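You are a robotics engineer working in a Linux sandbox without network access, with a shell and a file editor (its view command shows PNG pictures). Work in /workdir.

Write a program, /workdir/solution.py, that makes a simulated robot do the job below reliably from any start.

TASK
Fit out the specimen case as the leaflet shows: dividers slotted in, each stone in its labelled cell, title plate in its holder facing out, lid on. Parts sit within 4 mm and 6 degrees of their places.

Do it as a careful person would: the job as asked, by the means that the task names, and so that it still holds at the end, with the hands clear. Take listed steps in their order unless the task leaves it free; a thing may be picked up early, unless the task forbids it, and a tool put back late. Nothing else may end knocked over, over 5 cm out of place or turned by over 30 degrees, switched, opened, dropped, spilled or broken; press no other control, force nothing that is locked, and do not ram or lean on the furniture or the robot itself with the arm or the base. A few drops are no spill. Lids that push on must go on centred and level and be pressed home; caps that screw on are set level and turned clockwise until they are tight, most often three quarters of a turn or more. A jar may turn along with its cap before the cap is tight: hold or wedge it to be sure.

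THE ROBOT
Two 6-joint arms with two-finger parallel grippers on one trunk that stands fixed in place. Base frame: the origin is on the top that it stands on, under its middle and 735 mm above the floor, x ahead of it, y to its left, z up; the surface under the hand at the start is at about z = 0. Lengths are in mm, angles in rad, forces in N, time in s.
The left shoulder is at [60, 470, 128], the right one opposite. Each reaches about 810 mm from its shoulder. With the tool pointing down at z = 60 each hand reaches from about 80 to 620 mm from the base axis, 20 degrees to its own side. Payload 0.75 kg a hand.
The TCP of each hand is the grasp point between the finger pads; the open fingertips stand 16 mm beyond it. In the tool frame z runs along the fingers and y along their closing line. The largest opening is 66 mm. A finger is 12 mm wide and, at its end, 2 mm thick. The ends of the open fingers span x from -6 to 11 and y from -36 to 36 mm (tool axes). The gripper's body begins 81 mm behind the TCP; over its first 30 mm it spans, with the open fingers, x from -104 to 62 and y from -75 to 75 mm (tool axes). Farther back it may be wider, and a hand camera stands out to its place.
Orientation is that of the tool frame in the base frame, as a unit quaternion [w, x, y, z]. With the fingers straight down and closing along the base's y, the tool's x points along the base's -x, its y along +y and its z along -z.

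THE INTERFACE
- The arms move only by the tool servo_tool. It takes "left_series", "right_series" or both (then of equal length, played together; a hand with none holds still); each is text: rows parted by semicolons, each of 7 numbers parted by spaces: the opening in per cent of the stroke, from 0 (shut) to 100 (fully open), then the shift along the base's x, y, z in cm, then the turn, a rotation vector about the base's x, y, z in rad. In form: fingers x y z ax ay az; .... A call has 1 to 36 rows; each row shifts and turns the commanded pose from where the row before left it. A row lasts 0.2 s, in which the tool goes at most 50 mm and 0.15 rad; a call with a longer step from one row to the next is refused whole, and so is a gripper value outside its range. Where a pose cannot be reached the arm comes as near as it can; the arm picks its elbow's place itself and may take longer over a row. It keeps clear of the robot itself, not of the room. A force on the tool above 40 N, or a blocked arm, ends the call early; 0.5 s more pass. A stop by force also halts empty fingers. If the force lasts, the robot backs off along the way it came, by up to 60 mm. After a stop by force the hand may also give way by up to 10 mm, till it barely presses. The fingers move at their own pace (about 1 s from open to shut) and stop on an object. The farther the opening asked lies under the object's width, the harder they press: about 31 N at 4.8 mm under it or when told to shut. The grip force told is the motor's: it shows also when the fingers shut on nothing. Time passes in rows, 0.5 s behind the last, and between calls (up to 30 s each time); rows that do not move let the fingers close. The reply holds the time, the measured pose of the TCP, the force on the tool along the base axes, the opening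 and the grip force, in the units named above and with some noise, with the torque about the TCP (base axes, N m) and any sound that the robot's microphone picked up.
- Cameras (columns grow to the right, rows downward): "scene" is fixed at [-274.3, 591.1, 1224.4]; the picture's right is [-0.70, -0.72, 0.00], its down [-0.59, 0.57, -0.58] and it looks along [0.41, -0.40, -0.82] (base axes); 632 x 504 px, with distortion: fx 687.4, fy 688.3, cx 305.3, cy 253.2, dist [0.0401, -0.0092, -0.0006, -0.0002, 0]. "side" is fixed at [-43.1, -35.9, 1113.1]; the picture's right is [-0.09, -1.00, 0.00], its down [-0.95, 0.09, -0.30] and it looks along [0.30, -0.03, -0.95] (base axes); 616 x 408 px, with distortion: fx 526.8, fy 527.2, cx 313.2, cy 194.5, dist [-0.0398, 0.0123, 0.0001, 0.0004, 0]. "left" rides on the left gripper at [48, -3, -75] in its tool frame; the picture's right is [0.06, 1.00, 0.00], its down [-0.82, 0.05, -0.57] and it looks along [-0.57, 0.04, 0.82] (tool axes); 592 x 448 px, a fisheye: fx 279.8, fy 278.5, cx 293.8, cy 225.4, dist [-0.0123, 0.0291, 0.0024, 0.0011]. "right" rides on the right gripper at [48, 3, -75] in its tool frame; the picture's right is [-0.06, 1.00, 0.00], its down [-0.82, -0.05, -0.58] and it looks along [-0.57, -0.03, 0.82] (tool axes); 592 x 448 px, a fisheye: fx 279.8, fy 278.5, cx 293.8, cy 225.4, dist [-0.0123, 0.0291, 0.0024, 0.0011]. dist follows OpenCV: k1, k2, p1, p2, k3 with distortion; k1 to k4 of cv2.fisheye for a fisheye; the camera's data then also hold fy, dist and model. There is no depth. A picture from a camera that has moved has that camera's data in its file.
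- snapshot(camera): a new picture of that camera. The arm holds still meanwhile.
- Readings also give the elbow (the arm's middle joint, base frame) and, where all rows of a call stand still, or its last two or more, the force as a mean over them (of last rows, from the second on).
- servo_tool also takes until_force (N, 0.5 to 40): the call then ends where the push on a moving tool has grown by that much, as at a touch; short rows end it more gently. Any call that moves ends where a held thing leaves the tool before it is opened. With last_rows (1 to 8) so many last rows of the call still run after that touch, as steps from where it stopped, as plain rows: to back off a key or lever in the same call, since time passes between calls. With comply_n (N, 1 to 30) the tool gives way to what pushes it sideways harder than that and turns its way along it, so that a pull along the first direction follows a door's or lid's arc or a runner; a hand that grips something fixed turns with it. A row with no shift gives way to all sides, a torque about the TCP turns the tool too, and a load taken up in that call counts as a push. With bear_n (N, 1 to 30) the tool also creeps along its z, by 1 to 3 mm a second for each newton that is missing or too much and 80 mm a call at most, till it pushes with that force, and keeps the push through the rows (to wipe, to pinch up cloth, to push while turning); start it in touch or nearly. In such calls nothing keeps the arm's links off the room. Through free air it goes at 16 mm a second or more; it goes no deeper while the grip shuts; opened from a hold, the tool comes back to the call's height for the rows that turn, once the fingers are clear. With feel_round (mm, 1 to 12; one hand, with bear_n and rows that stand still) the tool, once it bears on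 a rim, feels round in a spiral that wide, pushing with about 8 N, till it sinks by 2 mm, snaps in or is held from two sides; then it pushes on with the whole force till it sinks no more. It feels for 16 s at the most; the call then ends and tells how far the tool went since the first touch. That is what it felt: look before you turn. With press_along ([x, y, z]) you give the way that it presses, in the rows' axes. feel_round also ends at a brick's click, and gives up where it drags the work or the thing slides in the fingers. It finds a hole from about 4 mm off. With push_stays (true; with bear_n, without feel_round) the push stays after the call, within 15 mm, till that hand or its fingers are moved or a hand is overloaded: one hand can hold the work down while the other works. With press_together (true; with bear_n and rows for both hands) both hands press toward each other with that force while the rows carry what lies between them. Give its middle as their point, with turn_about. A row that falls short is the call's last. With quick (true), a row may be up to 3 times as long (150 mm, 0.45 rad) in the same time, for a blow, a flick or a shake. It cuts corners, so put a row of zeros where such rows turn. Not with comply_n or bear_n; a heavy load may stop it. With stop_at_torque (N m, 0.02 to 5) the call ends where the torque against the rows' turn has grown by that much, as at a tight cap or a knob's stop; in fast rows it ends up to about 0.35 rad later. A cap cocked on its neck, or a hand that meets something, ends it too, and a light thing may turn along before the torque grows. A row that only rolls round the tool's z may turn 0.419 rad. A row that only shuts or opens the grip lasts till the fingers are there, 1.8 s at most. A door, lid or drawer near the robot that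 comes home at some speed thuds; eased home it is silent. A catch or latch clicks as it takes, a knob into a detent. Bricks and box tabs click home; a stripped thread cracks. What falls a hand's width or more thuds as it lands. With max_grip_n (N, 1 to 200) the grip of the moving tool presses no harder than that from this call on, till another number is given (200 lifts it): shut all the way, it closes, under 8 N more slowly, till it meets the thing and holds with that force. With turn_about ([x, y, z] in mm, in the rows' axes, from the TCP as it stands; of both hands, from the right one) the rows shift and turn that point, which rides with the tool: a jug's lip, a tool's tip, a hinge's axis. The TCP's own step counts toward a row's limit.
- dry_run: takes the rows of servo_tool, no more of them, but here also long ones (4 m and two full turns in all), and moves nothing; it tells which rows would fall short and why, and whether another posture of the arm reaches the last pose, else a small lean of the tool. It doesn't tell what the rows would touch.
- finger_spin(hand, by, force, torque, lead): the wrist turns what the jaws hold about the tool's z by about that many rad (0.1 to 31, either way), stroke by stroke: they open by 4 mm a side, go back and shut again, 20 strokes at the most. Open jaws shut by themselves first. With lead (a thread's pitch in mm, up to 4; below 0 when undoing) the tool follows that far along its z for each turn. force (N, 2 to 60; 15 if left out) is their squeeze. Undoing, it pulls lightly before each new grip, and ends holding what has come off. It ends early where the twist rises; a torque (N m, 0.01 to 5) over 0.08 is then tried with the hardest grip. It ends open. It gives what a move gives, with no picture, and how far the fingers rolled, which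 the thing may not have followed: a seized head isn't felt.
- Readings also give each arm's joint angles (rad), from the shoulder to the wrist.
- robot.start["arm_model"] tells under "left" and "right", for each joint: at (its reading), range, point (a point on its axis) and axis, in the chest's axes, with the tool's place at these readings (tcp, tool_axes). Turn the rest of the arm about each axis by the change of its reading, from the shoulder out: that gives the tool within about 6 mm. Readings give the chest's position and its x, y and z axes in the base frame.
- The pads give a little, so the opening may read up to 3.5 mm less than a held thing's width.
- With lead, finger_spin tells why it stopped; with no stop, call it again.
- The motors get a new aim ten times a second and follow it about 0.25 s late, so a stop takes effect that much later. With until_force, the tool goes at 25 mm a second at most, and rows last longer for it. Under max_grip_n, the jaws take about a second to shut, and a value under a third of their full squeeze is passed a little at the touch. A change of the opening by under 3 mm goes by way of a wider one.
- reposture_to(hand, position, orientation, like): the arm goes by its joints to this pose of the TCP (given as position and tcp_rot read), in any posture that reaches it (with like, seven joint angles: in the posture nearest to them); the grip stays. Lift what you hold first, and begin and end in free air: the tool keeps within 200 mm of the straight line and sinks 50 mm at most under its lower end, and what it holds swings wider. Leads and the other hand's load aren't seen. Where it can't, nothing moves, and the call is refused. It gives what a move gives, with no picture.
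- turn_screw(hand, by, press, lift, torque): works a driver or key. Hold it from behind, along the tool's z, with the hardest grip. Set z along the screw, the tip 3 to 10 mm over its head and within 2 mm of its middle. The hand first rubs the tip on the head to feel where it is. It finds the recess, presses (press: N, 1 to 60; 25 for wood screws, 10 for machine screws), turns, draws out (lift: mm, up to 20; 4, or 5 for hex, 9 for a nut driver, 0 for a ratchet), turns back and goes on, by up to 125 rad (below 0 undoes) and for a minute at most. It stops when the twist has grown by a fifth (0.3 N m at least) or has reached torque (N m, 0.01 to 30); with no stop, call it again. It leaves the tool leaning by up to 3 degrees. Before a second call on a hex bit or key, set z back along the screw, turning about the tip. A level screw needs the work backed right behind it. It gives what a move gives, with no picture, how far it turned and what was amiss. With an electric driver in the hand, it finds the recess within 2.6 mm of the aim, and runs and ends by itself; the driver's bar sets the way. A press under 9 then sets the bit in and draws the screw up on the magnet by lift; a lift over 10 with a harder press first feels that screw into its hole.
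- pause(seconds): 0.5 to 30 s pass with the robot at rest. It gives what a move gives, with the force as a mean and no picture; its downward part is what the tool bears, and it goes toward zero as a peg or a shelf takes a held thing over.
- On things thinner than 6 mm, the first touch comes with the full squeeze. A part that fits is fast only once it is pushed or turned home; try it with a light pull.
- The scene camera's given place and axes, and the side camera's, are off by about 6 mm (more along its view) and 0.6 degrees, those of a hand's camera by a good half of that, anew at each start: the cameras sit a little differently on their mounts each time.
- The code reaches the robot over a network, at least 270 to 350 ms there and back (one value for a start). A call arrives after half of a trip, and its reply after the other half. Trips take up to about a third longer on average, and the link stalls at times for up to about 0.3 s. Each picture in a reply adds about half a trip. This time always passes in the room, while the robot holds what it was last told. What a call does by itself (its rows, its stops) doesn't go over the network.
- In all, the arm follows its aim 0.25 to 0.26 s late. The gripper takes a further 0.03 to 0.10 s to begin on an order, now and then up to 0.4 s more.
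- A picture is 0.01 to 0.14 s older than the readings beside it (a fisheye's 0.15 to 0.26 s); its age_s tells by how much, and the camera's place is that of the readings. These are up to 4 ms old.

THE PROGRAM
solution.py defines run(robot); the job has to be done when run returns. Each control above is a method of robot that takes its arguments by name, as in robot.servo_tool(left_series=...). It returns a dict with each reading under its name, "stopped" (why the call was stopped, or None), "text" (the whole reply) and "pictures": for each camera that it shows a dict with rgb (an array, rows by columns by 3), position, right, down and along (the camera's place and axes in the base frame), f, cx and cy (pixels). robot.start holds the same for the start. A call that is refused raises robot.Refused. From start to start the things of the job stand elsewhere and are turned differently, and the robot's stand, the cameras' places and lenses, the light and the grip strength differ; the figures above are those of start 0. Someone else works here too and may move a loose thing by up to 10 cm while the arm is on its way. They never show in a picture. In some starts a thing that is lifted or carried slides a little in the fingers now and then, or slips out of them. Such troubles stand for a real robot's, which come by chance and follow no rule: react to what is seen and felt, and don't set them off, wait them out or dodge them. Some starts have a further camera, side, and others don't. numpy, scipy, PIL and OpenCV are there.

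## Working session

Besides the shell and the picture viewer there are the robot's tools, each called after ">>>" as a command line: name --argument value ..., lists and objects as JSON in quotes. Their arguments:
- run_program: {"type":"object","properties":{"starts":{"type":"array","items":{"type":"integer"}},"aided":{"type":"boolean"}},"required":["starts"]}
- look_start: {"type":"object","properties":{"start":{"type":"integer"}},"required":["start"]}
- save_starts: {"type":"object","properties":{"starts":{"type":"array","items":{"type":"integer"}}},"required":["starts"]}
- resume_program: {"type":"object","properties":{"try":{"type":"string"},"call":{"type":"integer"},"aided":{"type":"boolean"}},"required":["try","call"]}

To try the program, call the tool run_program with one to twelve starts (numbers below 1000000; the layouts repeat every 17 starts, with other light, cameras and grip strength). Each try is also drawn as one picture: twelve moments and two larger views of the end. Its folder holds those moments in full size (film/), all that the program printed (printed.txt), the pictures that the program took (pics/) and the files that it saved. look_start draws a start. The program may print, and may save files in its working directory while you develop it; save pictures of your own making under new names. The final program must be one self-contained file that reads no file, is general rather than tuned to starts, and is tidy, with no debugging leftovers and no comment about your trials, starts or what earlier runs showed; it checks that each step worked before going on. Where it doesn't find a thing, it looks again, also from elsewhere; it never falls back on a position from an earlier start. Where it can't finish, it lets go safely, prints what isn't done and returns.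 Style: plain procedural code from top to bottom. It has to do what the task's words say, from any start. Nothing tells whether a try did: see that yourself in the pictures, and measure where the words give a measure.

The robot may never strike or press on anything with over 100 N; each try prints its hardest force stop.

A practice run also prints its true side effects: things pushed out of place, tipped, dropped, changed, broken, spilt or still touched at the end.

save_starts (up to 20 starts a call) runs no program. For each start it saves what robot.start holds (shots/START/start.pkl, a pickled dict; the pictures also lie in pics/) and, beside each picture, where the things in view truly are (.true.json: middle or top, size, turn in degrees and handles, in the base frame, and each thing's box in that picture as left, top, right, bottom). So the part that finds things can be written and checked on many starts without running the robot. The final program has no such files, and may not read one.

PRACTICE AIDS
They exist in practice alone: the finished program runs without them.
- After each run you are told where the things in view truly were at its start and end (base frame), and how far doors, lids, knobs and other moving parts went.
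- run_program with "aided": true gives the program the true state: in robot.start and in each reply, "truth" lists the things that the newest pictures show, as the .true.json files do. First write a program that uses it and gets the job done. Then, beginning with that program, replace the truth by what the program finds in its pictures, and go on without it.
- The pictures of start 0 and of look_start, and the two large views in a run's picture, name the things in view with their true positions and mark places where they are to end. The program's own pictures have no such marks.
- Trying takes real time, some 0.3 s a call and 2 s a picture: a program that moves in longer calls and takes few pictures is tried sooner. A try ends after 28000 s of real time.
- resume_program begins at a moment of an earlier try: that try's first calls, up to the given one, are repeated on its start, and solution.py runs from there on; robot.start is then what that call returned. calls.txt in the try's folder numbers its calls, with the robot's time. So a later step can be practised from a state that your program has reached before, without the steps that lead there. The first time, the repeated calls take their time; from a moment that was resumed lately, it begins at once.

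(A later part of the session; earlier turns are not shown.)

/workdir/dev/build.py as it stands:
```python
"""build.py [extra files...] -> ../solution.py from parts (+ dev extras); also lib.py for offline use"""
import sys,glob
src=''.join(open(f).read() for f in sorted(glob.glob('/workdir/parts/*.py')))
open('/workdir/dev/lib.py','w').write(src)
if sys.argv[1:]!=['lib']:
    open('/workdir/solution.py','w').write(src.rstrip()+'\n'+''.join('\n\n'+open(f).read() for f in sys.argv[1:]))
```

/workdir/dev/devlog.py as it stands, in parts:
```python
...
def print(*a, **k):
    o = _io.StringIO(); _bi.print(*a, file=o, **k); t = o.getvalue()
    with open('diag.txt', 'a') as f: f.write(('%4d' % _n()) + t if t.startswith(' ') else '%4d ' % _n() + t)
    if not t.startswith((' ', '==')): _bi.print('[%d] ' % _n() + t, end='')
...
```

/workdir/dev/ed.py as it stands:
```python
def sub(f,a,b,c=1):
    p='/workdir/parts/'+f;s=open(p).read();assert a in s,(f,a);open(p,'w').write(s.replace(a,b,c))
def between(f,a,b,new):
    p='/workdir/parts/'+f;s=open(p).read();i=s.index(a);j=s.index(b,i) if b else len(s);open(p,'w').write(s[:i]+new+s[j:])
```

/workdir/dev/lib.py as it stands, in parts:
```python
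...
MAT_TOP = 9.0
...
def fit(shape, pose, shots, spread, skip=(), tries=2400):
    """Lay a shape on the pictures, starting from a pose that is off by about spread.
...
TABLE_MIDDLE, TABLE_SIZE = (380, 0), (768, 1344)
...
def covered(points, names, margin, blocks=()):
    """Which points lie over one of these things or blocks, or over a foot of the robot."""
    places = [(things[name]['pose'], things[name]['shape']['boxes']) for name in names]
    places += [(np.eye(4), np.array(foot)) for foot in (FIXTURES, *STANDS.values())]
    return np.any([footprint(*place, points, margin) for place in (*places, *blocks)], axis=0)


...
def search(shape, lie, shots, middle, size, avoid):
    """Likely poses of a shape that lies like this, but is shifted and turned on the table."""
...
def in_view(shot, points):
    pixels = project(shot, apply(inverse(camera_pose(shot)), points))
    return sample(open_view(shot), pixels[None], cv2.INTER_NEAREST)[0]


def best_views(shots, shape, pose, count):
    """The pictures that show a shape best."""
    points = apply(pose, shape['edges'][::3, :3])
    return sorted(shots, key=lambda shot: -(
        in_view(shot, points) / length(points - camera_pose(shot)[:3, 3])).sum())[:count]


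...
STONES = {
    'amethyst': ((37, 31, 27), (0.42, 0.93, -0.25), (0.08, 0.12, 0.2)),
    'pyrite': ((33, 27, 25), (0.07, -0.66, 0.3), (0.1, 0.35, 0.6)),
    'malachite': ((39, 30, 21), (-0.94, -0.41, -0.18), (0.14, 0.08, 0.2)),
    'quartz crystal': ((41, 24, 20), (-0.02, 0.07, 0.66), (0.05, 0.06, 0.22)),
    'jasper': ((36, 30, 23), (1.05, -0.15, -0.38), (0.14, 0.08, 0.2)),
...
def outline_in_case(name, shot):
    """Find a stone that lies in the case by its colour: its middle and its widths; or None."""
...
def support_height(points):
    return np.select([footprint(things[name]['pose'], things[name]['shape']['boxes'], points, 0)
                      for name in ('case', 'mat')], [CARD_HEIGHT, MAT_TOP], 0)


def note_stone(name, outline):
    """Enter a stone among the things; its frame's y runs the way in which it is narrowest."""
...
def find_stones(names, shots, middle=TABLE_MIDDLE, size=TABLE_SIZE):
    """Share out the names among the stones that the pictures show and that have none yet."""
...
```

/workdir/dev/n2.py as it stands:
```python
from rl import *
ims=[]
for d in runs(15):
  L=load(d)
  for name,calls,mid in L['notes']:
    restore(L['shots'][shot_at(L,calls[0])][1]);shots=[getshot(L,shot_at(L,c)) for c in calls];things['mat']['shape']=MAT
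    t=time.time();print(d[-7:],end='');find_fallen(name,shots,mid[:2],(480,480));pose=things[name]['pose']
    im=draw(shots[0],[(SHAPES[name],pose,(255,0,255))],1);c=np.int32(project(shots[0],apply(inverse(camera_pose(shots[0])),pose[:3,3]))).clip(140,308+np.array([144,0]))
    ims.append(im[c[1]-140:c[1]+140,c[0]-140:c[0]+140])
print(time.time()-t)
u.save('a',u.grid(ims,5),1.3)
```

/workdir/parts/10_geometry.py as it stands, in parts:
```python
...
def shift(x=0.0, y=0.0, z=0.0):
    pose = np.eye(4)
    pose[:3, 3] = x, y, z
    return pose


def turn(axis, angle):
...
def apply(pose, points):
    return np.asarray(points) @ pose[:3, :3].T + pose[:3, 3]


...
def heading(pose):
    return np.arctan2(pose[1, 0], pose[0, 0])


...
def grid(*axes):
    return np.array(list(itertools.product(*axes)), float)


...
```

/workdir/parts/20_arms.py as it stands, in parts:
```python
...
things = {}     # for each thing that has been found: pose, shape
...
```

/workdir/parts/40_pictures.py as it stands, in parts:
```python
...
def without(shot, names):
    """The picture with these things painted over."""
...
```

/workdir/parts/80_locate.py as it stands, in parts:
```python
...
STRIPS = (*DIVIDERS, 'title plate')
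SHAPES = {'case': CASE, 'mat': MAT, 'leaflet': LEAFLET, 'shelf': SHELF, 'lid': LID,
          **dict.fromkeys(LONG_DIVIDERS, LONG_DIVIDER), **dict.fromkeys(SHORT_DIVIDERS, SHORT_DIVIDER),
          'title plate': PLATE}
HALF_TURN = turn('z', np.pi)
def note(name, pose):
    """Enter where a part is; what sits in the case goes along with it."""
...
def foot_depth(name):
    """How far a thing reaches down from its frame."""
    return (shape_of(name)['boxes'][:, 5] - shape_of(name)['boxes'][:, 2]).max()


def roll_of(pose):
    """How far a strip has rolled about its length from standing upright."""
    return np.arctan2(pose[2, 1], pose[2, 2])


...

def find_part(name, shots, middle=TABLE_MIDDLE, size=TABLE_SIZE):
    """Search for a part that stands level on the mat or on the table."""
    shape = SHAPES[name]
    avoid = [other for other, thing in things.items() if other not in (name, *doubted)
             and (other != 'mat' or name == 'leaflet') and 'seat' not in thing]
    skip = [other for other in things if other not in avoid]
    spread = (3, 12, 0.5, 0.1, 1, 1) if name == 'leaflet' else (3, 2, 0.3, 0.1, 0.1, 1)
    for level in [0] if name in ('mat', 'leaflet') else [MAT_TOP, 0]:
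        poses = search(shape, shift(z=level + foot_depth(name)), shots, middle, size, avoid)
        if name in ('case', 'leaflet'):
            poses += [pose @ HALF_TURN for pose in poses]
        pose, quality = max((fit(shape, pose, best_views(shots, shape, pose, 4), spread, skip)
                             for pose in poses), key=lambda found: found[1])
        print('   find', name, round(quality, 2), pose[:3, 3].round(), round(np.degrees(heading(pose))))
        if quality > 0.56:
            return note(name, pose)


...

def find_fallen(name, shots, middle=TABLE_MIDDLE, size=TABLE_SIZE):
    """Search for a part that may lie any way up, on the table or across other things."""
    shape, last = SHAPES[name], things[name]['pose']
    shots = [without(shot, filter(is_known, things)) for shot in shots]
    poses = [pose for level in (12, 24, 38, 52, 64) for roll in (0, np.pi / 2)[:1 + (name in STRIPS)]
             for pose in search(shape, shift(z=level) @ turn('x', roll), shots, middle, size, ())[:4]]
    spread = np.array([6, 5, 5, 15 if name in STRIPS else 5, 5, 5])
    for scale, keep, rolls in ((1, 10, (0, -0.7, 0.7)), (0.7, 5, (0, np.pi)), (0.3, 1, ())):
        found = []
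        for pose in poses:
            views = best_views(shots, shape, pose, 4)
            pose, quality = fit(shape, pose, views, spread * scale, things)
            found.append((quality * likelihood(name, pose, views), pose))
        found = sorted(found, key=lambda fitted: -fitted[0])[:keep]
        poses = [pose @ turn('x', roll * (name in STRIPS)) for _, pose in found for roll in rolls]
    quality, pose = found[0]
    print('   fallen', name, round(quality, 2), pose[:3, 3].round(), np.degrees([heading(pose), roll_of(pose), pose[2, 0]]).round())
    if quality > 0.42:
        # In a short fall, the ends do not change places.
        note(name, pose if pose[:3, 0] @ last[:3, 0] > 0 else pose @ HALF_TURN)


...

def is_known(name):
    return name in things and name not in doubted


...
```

View /workdir/v/a.png

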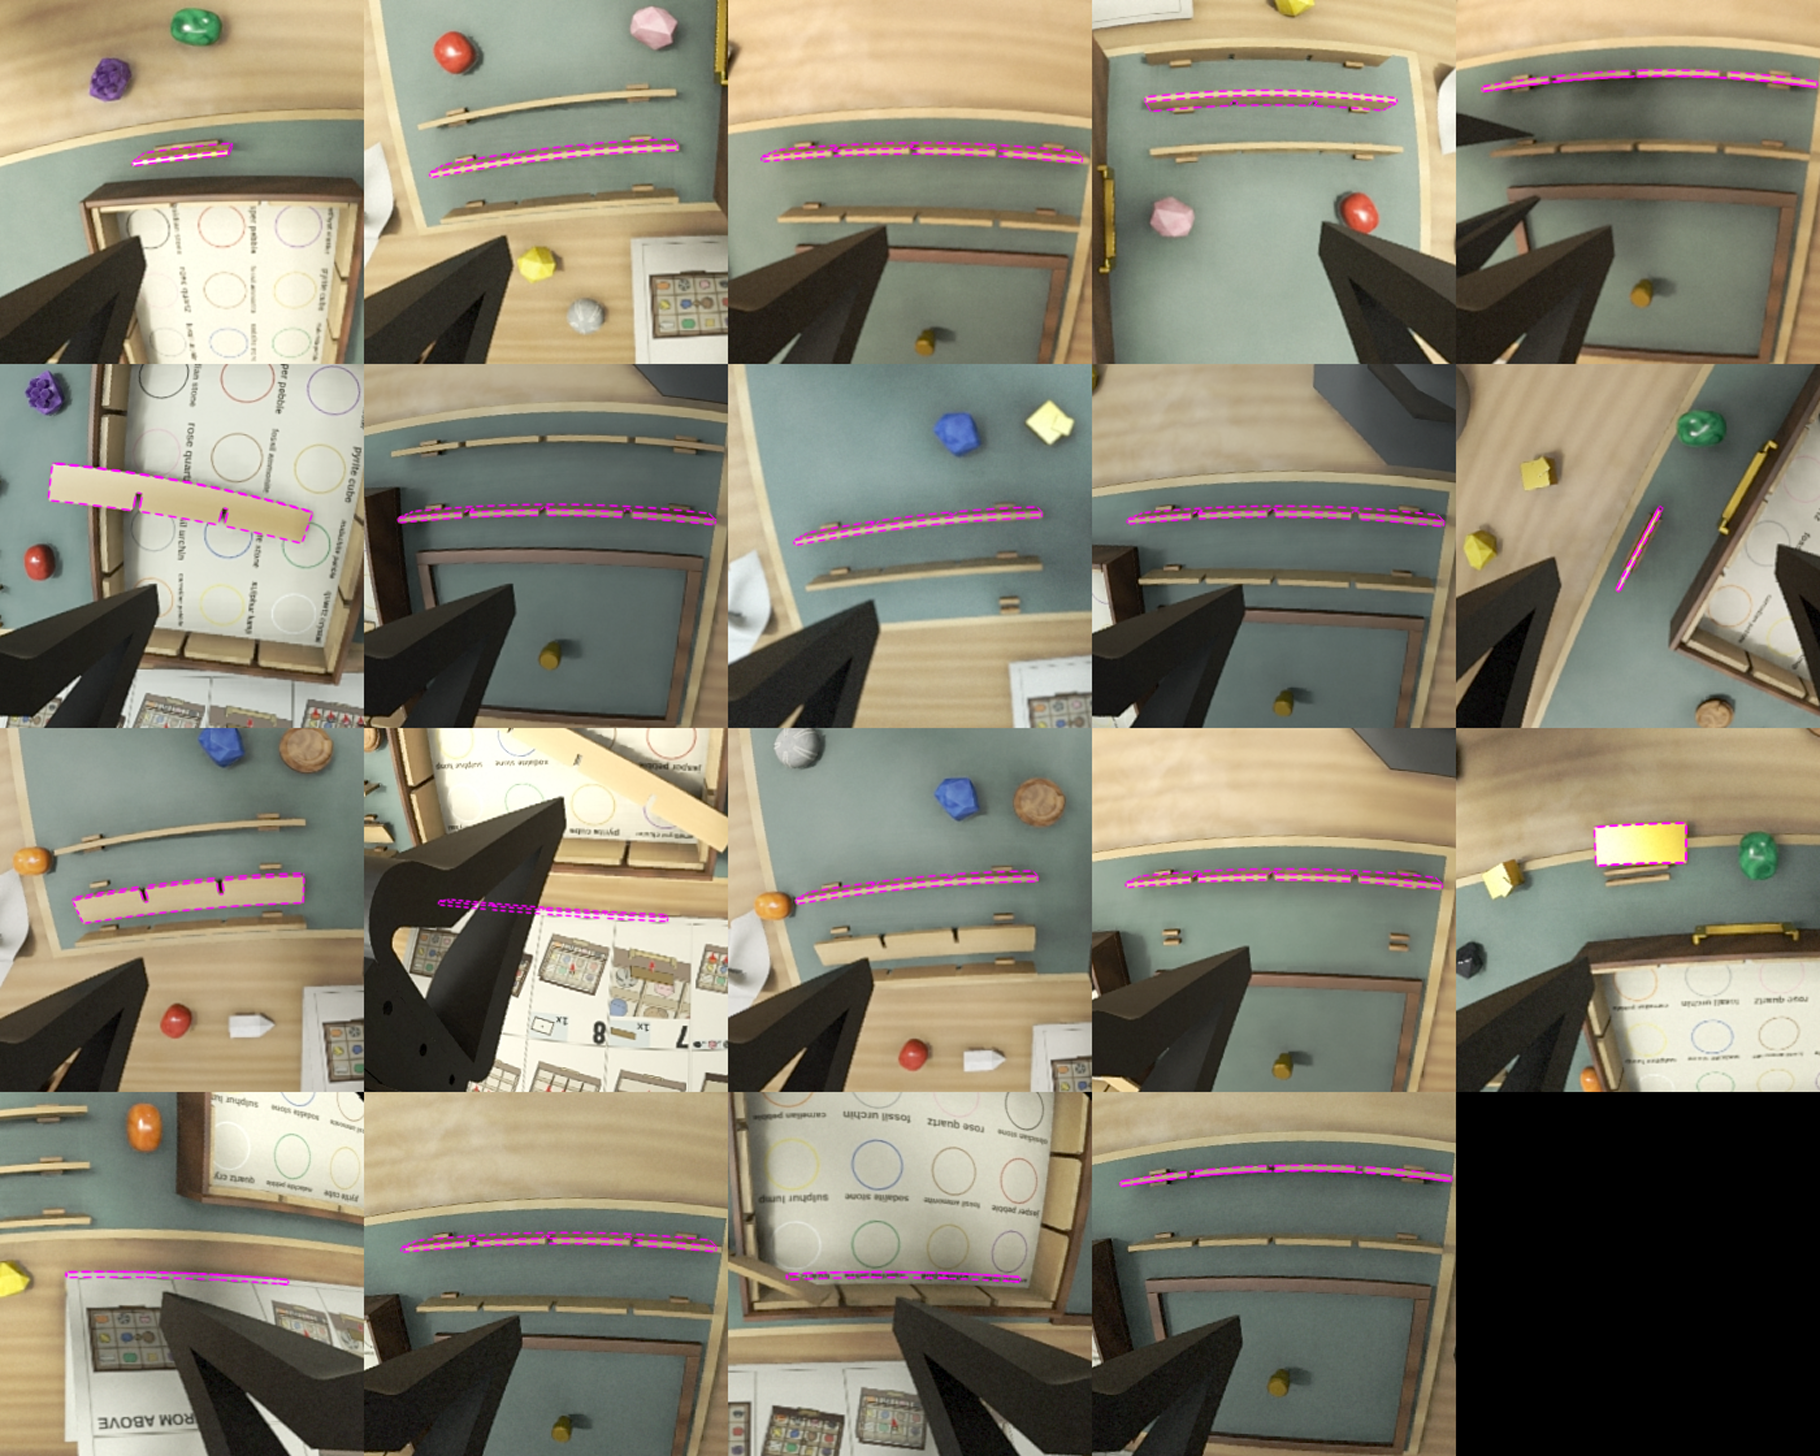

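```bash
cd /workdir/dev; python - <<'E'
from ed import *
between('80_locate.py','def find_part','def is_known','''def search_level(name, shots, middle=TABLE_MIDDLE, size=TABLE_SIZE):
    """The best pose for a part that stands level on the mat or on the table, and its quality."""
    shape = SHAPES[name]
    avoid = [other for other, thing in things.items() if other not in (name, *doubted)
             and (other != 'mat' or name == 'leaflet') and 'seat' not in thing]
    skip = [other for other in things if other not in avoid]
    spread = (3, 12, 0.5, 0.1, 1, 1) if name == 'leaflet' else (3, 2, 0.3, 0.1, 0.1, 1)
    best = np.eye(4), 0.0
    for level in [0] if name in ('mat', 'leaflet') else [MAT_TOP, 0]:
        poses = search(shape, shift(z=level + foot_depth(name)), shots, middle, size, avoid)
        if name in ('case', 'leaflet'):
            poses += [pose @ HALF_TURN for pose in poses]
        best = max(best, *(fit(shape, pose, best_views(shots, shape, pose, 4), spread, skip)
                           for pose in poses), key=lambda found: found[1])
        print('   find', name, round(best[1], 2), best[0][:3, 3].round(), round(np.degrees(heading(best[0]))))
        if best[1] > 0.68:
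            break
    return best


def likelihood(name, pose, shots):
    """How well (0 to 1) a part could lie like this, and show in the pictures."""
    part = SHAPES[name]['boxes'][0]
    points = apply(pose, part[:3] + part[3:] * grid((-1, -0.5, 0, 0.5, 1), (-1, 1), (-1, 1)))
    if covered(points, filter(is_known, FURNITURE), 15).mean() > 0.3:
        return 0.0
    above = (points[:, 2] - support_height(points)).min()
    shown = np.mean([in_view(shot, points) for shot in shots])
    return (np.interp(above, (-6, -2, 3, 45, 55), (0, 1, 1, 0.85, 0)) * min(0.4 + shown, 1)
            * (0.9 if pose[2, 2] < -0.7 else 1))


def search_fallen(name, shots, middle=TABLE_MIDDLE, size=TABLE_SIZE):
    """The best pose for a part that may lie any way up or across other things, and its quality."""
    shape, avoid = SHAPES[name], list(filter(is_known, FURNITURE))
    shots = [without(shot, filter(is_known, things)) for shot in shots]
    poses = [pose for level in (12, 24, 38, 52, 64) for roll in (0, np.pi / 2)[:1 + (name in STRIPS)]
             for pose in search(shape, shift(z=level) @ turn('x', roll), shots, middle, size, avoid)[:4]]
    spread = np.array([6, 5, 5, 15 if name in STRIPS else 5, 5, 5])
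    for scale, keep, rolls in ((1, 10, (0, -0.7, 0.7)), (0.7, 5, (0, np.pi)), (0.3, 1, ())):
        found = []
        for pose in poses:
            views = best_views(shots, shape, pose, 4)
            pose, quality = fit(shape, pose, views, spread * scale, things)
            found.append((pose, quality * likelihood(name, pose, views)))
        found = sorted(found, key=lambda fitted: -fitted[1])[:keep]
        poses = [pose @ turn('x', roll * (name in STRIPS)) for pose, _ in found for roll in rolls]
    pose, quality = found[0]; print('   fallen', name, round(quality, 2), pose[:3, 3].round(), np.degrees([heading(pose), roll_of(pose), pose[2, 0]]).round())
    return found[0]


def find_part(name, shots, *region):
    pose, quality = search_level(name, shots, *region)
    found = quality > 0.56
    if name in things and name in (*STRIPS, 'lid'):
        fallen, fallen_quality = search_fallen(name, shots, *region)
        if fallen_quality > max(0.42, found * quality):
            pose, found = fallen, True
        # In a short fall, the ends do not change places.
        if pose[:3, 0] @ things[name]['pose'][:3, 0] < 0:
            pose = pose @ HALF_TURN
    if found:
        note(name, pose)


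def find(name, shots, *region):
    if name not in STONES:
        return find_part(name, shots, *region)
    find_stones([name], shots, *region)
    for shot in shots:
        if name in doubted and (outline := outline_in_case(name, shot)):
            note_stone(name, outline)


''')
sub('80_locate.py',"SHAPES = {","FURNITURE = ('leaflet', 'shelf')\nSHAPES = {")
E
python build.py lib; sed -i 's/find_fallen(name/find_part(name/' n2.py; OMP_NUM_THREADS=1 python n2.py
```

```text
start20   find title plate 0.81 [ 247. -132.   25.] -90
   fallen title plate 0.83 [ 247. -132.   25.] [-90.  -1.  -1.]
start20   find first short divider 0.87 [ 483. -349.   21.] -90
   fallen first short divider 0.88 [ 483. -349.   21.] [-90.  -0.  -0.]
start20   find first long divider 0.84 [251. 244.  22.] -90
   fallen first long divider 0.75 [251. 239.  21.] [-90.   0.   0.]
start20   find second short divider 0.89 [ 483. -348.   22.] -90
   fallen second short divider 0.89 [ 483. -348.   22.] [-90.   0.   0.]
start20   find second long divider 0.84 [251. 244.  22.] -90
   fallen second long divider 0.75 [251. 244.  21.] [-90.  -0.  -0.]
start23   find first short divider 0.84 [321. 204.  22.] -4
   fallen first short divider 0.7 [346.  59.  46.] [ 76. -92. -15.]
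start23   find first long divider 0.88 [248. 345.  22.] -90
   fallen first long divider 0.75 [248. 345.  23.] [-90.  -0.  -0.]
start23   find second short divider 0.81 [ 388. -249.   22.] 90
   fallen second short divider 0.83 [ 388. -249.   22.] [90. -1.  0.]
start23   find second long divider 0.85 [194. 344.  23.] -90
   fallen second long divider 0.74 [193. 344.  23.] [-90.   0.  -0.]
start28   find title plate 0.86 [244. -31.  24.] -91
   fallen title plate 0.86 [244. -31.  24.] [-91.  -0.   0.]
start28   find first short divider 0.4 [398. -96.  22.] 0
   find first short divider 0.44 [582. -62.  13.] 90
   fallen first short divider 0.75 [ 492. -251.   15.] [ 90. 111.   0.]
start28   find first long divider 0.64 [511.  25.  22.] -90
   find first long divider 0.64 [511.  25.  22.] -90
   fallen first long divider 0.5 [408.  78.  42.] [65. 90. 10.]
start28   find second short divider 0.84 [ 437. -251.   22.] -91
   fallen second short divider 0.86 [ 438. -251.   21.] [-91.   1.  -0.]
start28   find second long divider 0.85 [251. 345.  22.] -90
   fallen second long divider 0.73 [251. 345.  23.] [90.  0.  0.]
start32   find title plate 0.52 [ 469. -287.   25.] 88
   find title plate 0.52 [ 469. -287.   25.] 88
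   fallen title plate 0.8 [ 220. -126.   11.] [85. 87.  0.]
start32   find first short divider 0.82 [ 519. -351.   22.] 90
   fallen first short divider 0.66 [ 517. -352.   23.] [90. -9.  1.]
start32   find first long divider 0.88 [249. 244.  22.] -90
   fallen first long divider 0.79 [249. 240.  22.] [-90.   0.  -0.]
start32   find second short divider 0.76 [ 518. -351.   22.] 90
   fallen second short divider 0.59 [419. -68.  35.] [90. -5.  0.]
start32   find second long divider 0.9 [249. 244.  22.] -90
   fallen second long divider 0.79 [249. 244.  22.] [-90.   0.  -0.]
9.403090000152588
```

View /workdir/v/a.png

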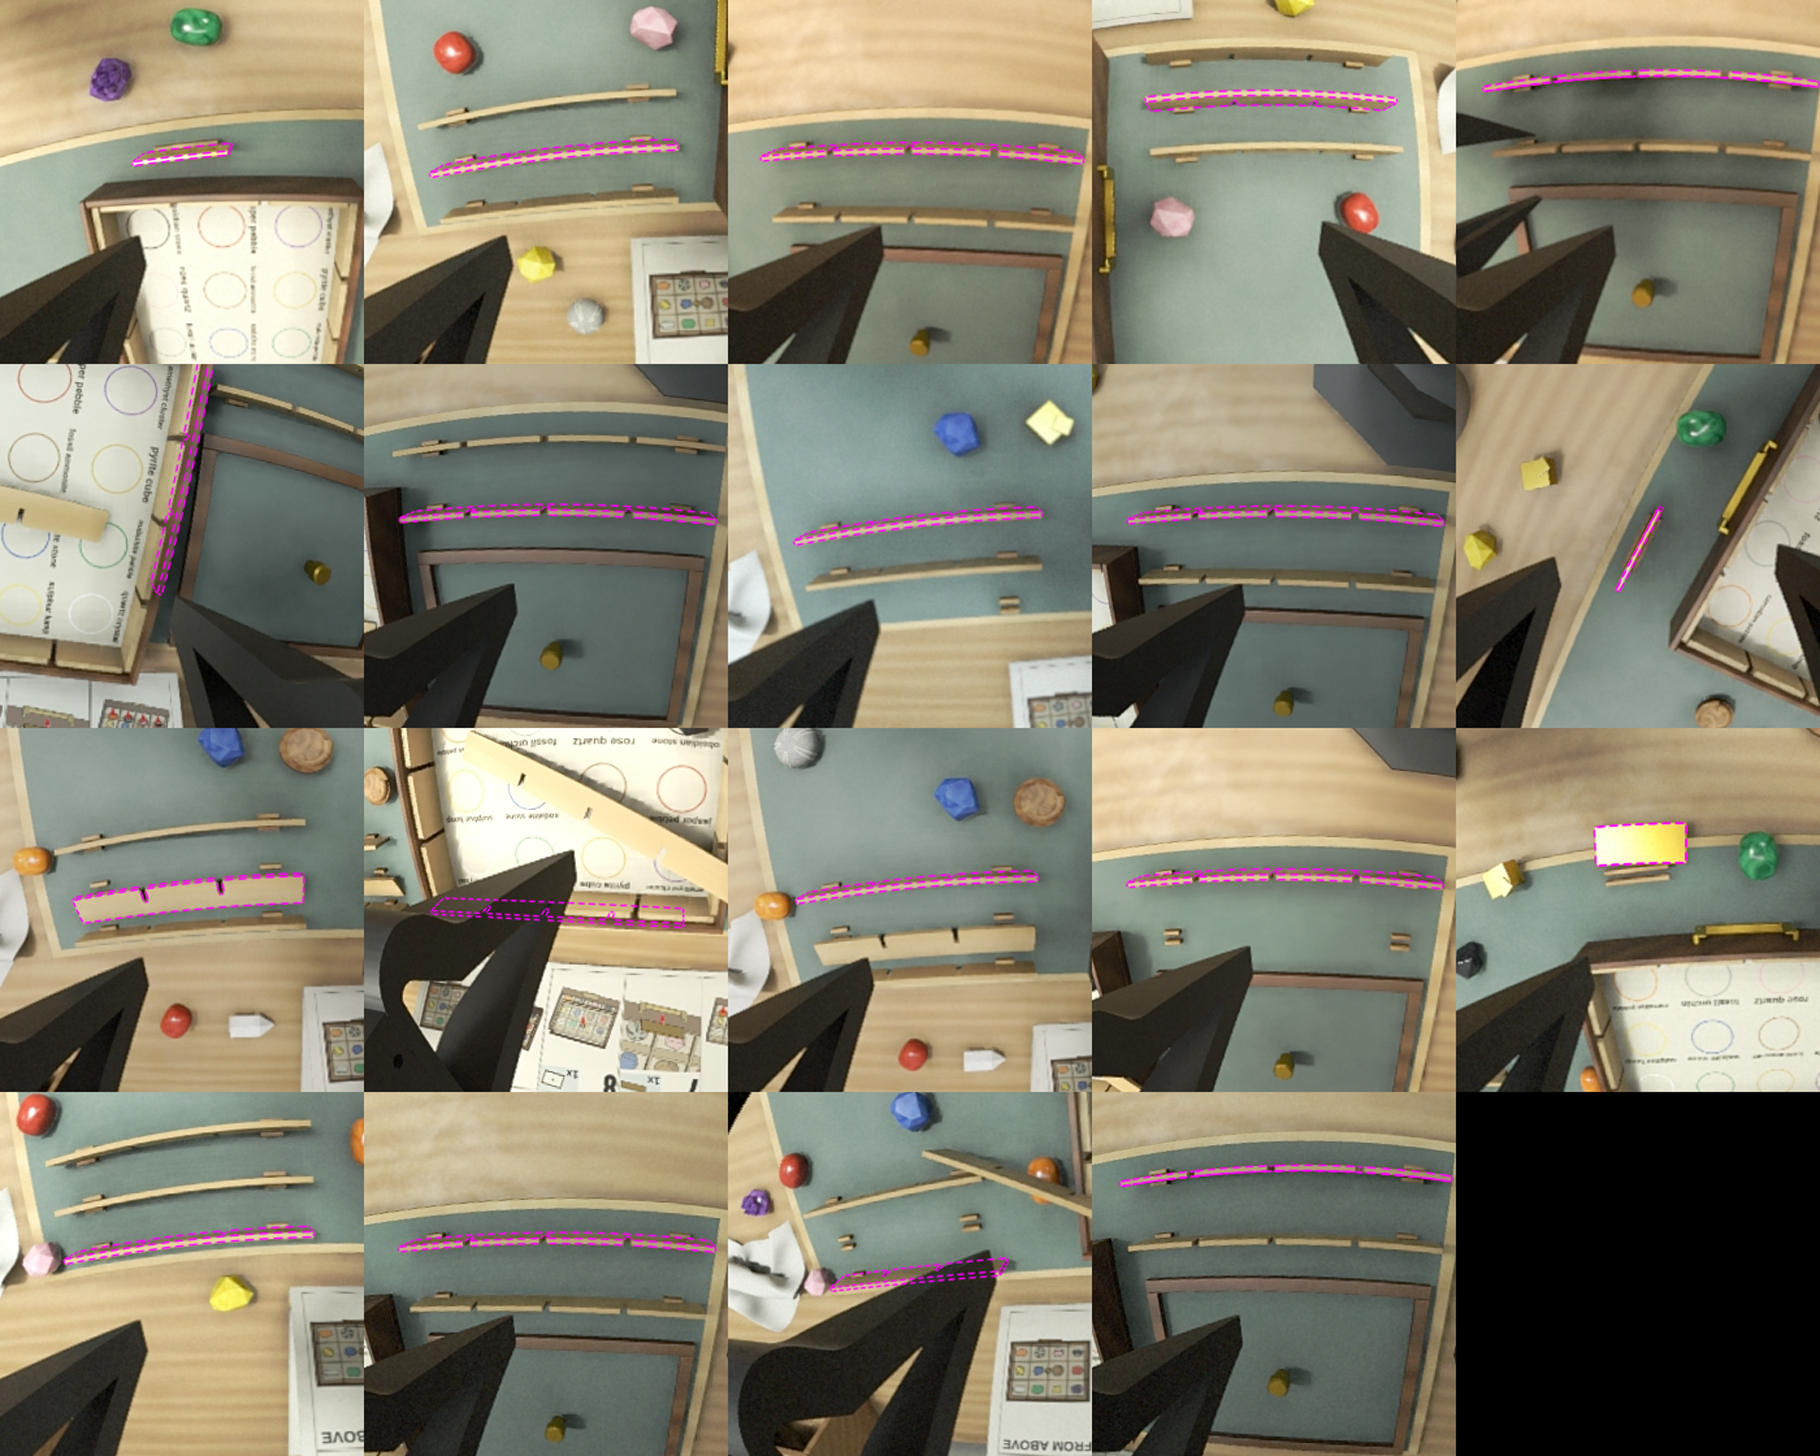

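```bash
cd /workdir; wc -l parts/*.py; cat parts/85_plan.py
```

```text
    77 parts/10_geometry.py
   195 parts/20_arms.py
   182 parts/30_room.py
   159 parts/40_pictures.py
   100 parts/45_shapes.py
   110 parts/50_fit.py
   168 parts/60_calibrate.py
    95 parts/70_search.py
   216 parts/75_stones.py
   199 parts/80_locate.py
   213 parts/85_plan.py
   347 parts/90_steps.py
    16 parts/95_run.py
  2077 total
# --------------------------------------------------------------------------
# Choosing hands, grasps and ways to put things in
# --------------------------------------------------------------------------

FINGERTIPS = shift(-3, 0, -16)      # the TCP, seen from the middle of the fingertips
KNOB_WIDTH = 18.5
# The title plate is let go leaning out, so that a finger has room between it and the case.
PLATE_FOOT, PLATE_LEAN = np.array([-103.6, 0, 11]), np.radians(14)
PASSING_COST = 4.0


def grasp_poses(places, bearings, tilts):
    """Tool poses with the fingertips at these places, turned about the plumb and tilted."""
    return np.array([shift(*place) @ turn('z', bearing) @ turn('y', tilt) @ POINTING_DOWN @ FINGERTIPS
                     for place, bearing, tilt in zip(places, bearings, tilts)])


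def stone_grasps(name):
    bearing, tilt, up = grid(np.arange(24) * np.pi / 12, np.linspace(-0.63, 0.63, 7), (0, 3, 6)).T
    holds = grasp_poses(np.outer(up - 0.56 * half_size(name)[2], (0, 0, 1)), bearing, tilt)
    widths = grip_widths(name, holds)
    return holds, (widths - widths.min()) / 2.5 + 2 * np.abs(tilt) + up ** 2 / 5


def knob_grasps():
    bearing, tilt = grid(np.radians(range(0, 360, 15)), np.radians(range(-40, 41, 8))).T
    places = np.c_[-9 * np.sin(tilt) * np.cos(bearing), -9 * np.sin(tilt) * np.sin(bearing),
                   16 - 9 * np.cos(tilt)]
    return grasp_poses(places, bearing, tilt), 3 * np.abs(tilt)


def strip_grasps(name, roll=0.0):
    """Grasps from above on a strip that has rolled this far about its length."""
    half_length, _, half_height = np.abs(turn('x', roll)[:3, :3]) @ half_size(name)
    if name == 'title plate':
        offsets, depth = (-22, 0, 22), 7
    else:
        offsets, depth = np.array([-0.87, -0.65, -0.46, -0.24, 0, 0.24, 0.46, 0.65, 0.87]) * half_length, 16
    if half_height < 8:
        # It lies flat: the fingertips reach down beside it as far as there is room.
        along, bearing, tilt, up = grid(offsets[1:-1], (0, np.pi), np.radians(range(-30, 31, 15)),
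                                        np.arange(0, 8, 1.2)).T
        heights, shallow = up - 4 - half_height + 5 * np.abs(np.sin(tilt)), 1.2 * up
    else:
        along, bearing, tilt, up = grid(offsets, (0, np.pi), np.radians(range(-40, 41, 10)), (0, 0.25)).T
        heights, shallow = half_height - min(depth, 2 * half_height - 3) * (1 - up), 6 * up
    holds = turn('x', -roll) @ grasp_poses(np.c_[along, 0 * along, heights], bearing, tilt)
    return holds, 2 * np.abs(along) / half_length + 2 * np.abs(tilt) + shallow


def grasps(name):
    """The TCP's poses on a thing as it lies, in the thing's frame, and the cost of each."""
    if name in STRIPS:
        return strip_grasps(name, roll_of(things[name]['pose']))
    return stone_grasps(name) if name in STONES else knob_grasps()


def grip_widths(name, holds):
    """How wide a thing is along the closing line of each grasp."""
    across = holds[..., :3, 1]
    if name in STONES:
        steps = np.rint(np.arctan2(-across[..., 0], across[..., 1]) * 24 / np.pi)
        return things[name]['widths'][steps.astype(int) % 24]
    return 2 * np.abs(across) @ half_size(name) if name in STRIPS else KNOB_WIDTH * length(across)


def seat(name):
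    """Where a thing belongs, in the frame of the case."""
    if name in STONES:
        return shift(*CELLS[list(STONES).index(name)] + (RING_OFFSET / 2, 0, STONES[name][0][2] / 2))
    if name in LONG_DIVIDERS:
        return shift(PITCH * (0.5 - LONG_DIVIDERS.index(name)), 0, 13) @ turn('z', np.pi / 2)
    if name in SHORT_DIVIDERS:
        return shift(0, PITCH * (1 - SHORT_DIVIDERS.index(name)), 13)
    if name == 'lid':
        return shift(z=RIM_HEIGHT)
    return shift(-104.7, 0, 13.5) @ turn('z', -np.pi / 2)


def releases(name):
    """The poses, in the frame of the case, at which a thing may be let go, and their costs."""
    if name in STONES:
        drop, bearing = grid((1, 4, 7, 10, 13, 16), np.arange(16) * np.pi / 8).T
        return np.array([shift(z=up) for up in drop]) @ seat(name) @ turn('z', bearing), drop / 4
    if name == 'title plate':
        leaning = shift(*PLATE_FOOT) @ turn('z', -np.pi / 2) @ turn('x', PLATE_LEAN) @ shift(z=15.5)
        return leaning[None], np.zeros(1)
    return np.array([seat(name), seat(name) @ HALF_TURN]), np.zeros(2)


def awkwardness(hand, tools, opening, name):
    """For each pose of the TCP, how hard it is to come down to; infinite where that can't be."""
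    flat = tools.reshape(-1, 4, 4)
    joints = joints_for(hand, flat)
    margin = np.minimum(joint_margin(joints), joint_margin(joints_for(hand, shift(z=65) @ flat)))
    balls = hand_balls(opening)
    balls[balls[:, 3] > 0, 3] += 4
    cost = np.full(len(flat), np.inf)
    reachable = np.flatnonzero(margin > 0.02)
    for first in range(0, len(reachable), 200):
        some = reachable[first:first + 200]
        room = clearance(hand, joints[some], balls, [name], floor=-2 * (name not in STRIPS), other_arm=False)
        cost[some] = np.where(room > 0.3, 0.2 / (margin[some] + 0.05) + 3 / (np.abs(room) + 0.7), np.inf)
        cost[some] += 12 * np.exp(-np.abs(base_gap(hand, joints[some], balls)) / 9)
    return (cost + 0.1 * np.abs(joints[:, 5] - arms[hand]['joints'][5])).reshape(tools.shape[:-2])


def release_costs(hand, name, holds):
    """For each grasp and each way to let the thing go, the cost."""
    poses, costs = releases(name)
    tools = things['case']['pose'] @ poses @ holds[:, None]
    opening = np.median(grip_widths(name, holds)) + (3 if name == 'title plate' else 5)
    return awkwardness(hand, tools, opening, name) + costs


def cheapest(costs, count):
    """Indices of the lowest finite costs."""
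    return np.argsort(costs)[:min(count, np.isfinite(costs).sum())]


def meeting(name, giver, given, given_costs, direct=True):
    """The best way to pass a strip from hand to hand: cost, both grasps, and its pose meanwhile.

    Unless the way has to be direct, the taker may be one that has to pass the strip back.
    """
    taker = OTHER[giver]
    taken, taken_costs = strip_grasps(name)
    if direct:
        taken_costs = taken_costs + release_costs(taker, name, taken).min(axis=1)
    giving, taking = cheapest(given_costs, 50), cheapest(taken_costs, 120)
    if not len(giving) or not len(taking):
        return None
    given, taken = given[giving], taken[taking]
    balls = hand_balls(grip_widths(name, given).max() + 20)
    givers = np.array([apply(tool, balls[:, :3]) for tool in given])
    apart = np.array([ball_distance(givers, balls[:, 3], apply(tool, balls[:, :3]), balls[:, 3])
                      for tool in taken]).T
    pairs = np.where(apart > 14, 10 / np.maximum(apart, 1), np.inf)
    pairs += given_costs[giving, None] + taken_costs[taking]
    first, second = np.unravel_index(cheapest(pairs.ravel(), 1500), pairs.shape)
    x, y, z, bearing = grid((230, 300, 370), (-70, 0, 70), (130, 190), np.radians(range(0, 360, 20))).T
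    level = np.array([shift(*place) for place in zip(x, y, z)]) @ turn('z', bearing)
    ways = []
    for roll, pitch in np.radians([(0, 0), (45, 0), (-45, 0), (90, 0), (-90, 0), (0, 90), (0, -90)]):
        poses = level @ turn('x', roll) @ turn('y', pitch)
        margins = [joint_margin(joints_for(hand, poses[:, None] @ holds))
                   for hand, holds in ((giver, given), (taker, taken))]
        strain = [np.where(margin > 0.12, 0.2 / (np.abs(margin) + 0.05), np.inf) for margin in margins]
        cost = strain[0][:, first] + strain[1][:, second] + pairs[first, second] + abs(roll) + abs(pitch)
        ways += [(cost[place, pair], given[first[pair]], taken[second[pair]], poses[place])
                 for place, pair in zip(*np.unravel_index(cheapest(cost.ravel(), 120), cost.shape))]
    for way in sorted(ways, key=lambda way: way[0]):
        joints = {giver: joints_for(giver, way[3] @ way[1]), taker: joints_for(taker, way[3] @ way[2])}
        (mine, radii), (theirs, _) = (arm_balls(hand, joints[hand], balls) for hand in HANDS)
        loaded = hand_balls(0, carried_points(name, inverse(way[1])))
        if (ball_distance(mine, radii, theirs[0], radii)[0] > 14
                and clearance(giver, joints[giver], loaded, [name], other_arm=False)[0] > 25
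                and clearance(taker, joints[taker], balls, [name], other_arm=False)[0] > 25):
            return way
    return None


def choose_grasp(name, hands):
    """The hand that is to pick a thing up, its grasp, its opening, and whether it passes it on."""
    holds, costs = grasps(name)
    tools, widths = things[name]['pose'] @ holds, grip_widths(name, holds)
    for failed in failed_grasps:
        unlike = length(((tools - failed)[:, :3] * [60, 60, 60, 1]).reshape(-1, 12))
        costs = costs + 5 * np.exp(-(unlike / 25) ** 2)
    options = []
    for opening in sorted({widths.min() + 20, widths.min() + 9, widths.max() + 9}, reverse=True):
        tight = np.where(opening - widths > 8.9, np.abs(opening - widths - 20) / 11, np.inf)
        picks = {hand: costs + tight + awkwardness(hand, tools, opening, name) for hand in hands}
        for hand, pick in picks.items():
            if len(usable := cheapest(pick, 32 if name in STONES else 200)):
                total = pick[usable] + release_costs(hand, name, holds[usable]).min(axis=1)
                options.append((total.min(), hand, holds[usable[total.argmin()]], opening, False))
        for hand, pick in picks.items():
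            if min((option[0] for option in options), default=0) <= pick.min() + PASSING_COST:
                continue
            if name in STRIPS and (way := meeting(name, hand, holds, pick)):
                options.append((way[0] + PASSING_COST, hand, way[1], opening, True))
            else:
                detour = PASSING_COST + (4 if name in STONES else 20)
                options.append((pick.min() + detour, hand, holds[pick.argmin()], opening, True))
    options = [option for option in options if np.isfinite(option[0])]
    print('   options', [(round(float(o[0]), 1), o[1], round(o[3]), o[4]) for o in options])
    if not options:
        raise Trouble(f'no hand can get hold of the {name}')
    return min(options, key=lambda option: option[0])[1:]


def free_spot(hand, name):
    """A pose on the table or the mat at which one hand can leave a thing for the other."""
    places = grid(range(110, 420, 15), range(-150, 151, 15), [0])
    levels = np.array([support_height(places + (x, y, 0)) for x, y in grid((-30, 30), (-30, 30))])
    others = [other for other in things if other not in (name, 'mat')]
    usable = (np.ptp(levels, axis=0) == 0) & ~covered(places, others, length(half_size(name)[:2]) + 22)
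    places = (places + np.outer(levels[0] + foot_depth(name) + 1, (0, 0, 1)))[usable]
    places = places[np.argsort(length(places - SHOULDER[OTHER[hand]][:3, 3] * 0.1 - (200, 0, 0)))[:12]]
    poses = np.array([shift(*place) @ turn('z', angle) for place in places
                      for angle in np.arange(12) * np.pi / 6]).reshape(-1, 4, 4)
    opening = arms[hand]['grip'] + 22
    holds, costs = grasps(name)
    cost = awkwardness(hand, poses @ inverse(arms[hand]['in_hand']), opening, name)
    if np.isfinite(cost).any():
        poses, cost = poses[cheapest(cost, 30)], cost[cheapest(cost, 30)]
        cost += awkwardness(OTHER[hand], poses[:, None] @ holds[cheapest(costs, 120)][::3], opening, name).min(axis=1)
    if not np.isfinite(cost).any():
        raise Trouble(f'there is no room to pass the {name} on')
    return poses[cost.argmin()]
```

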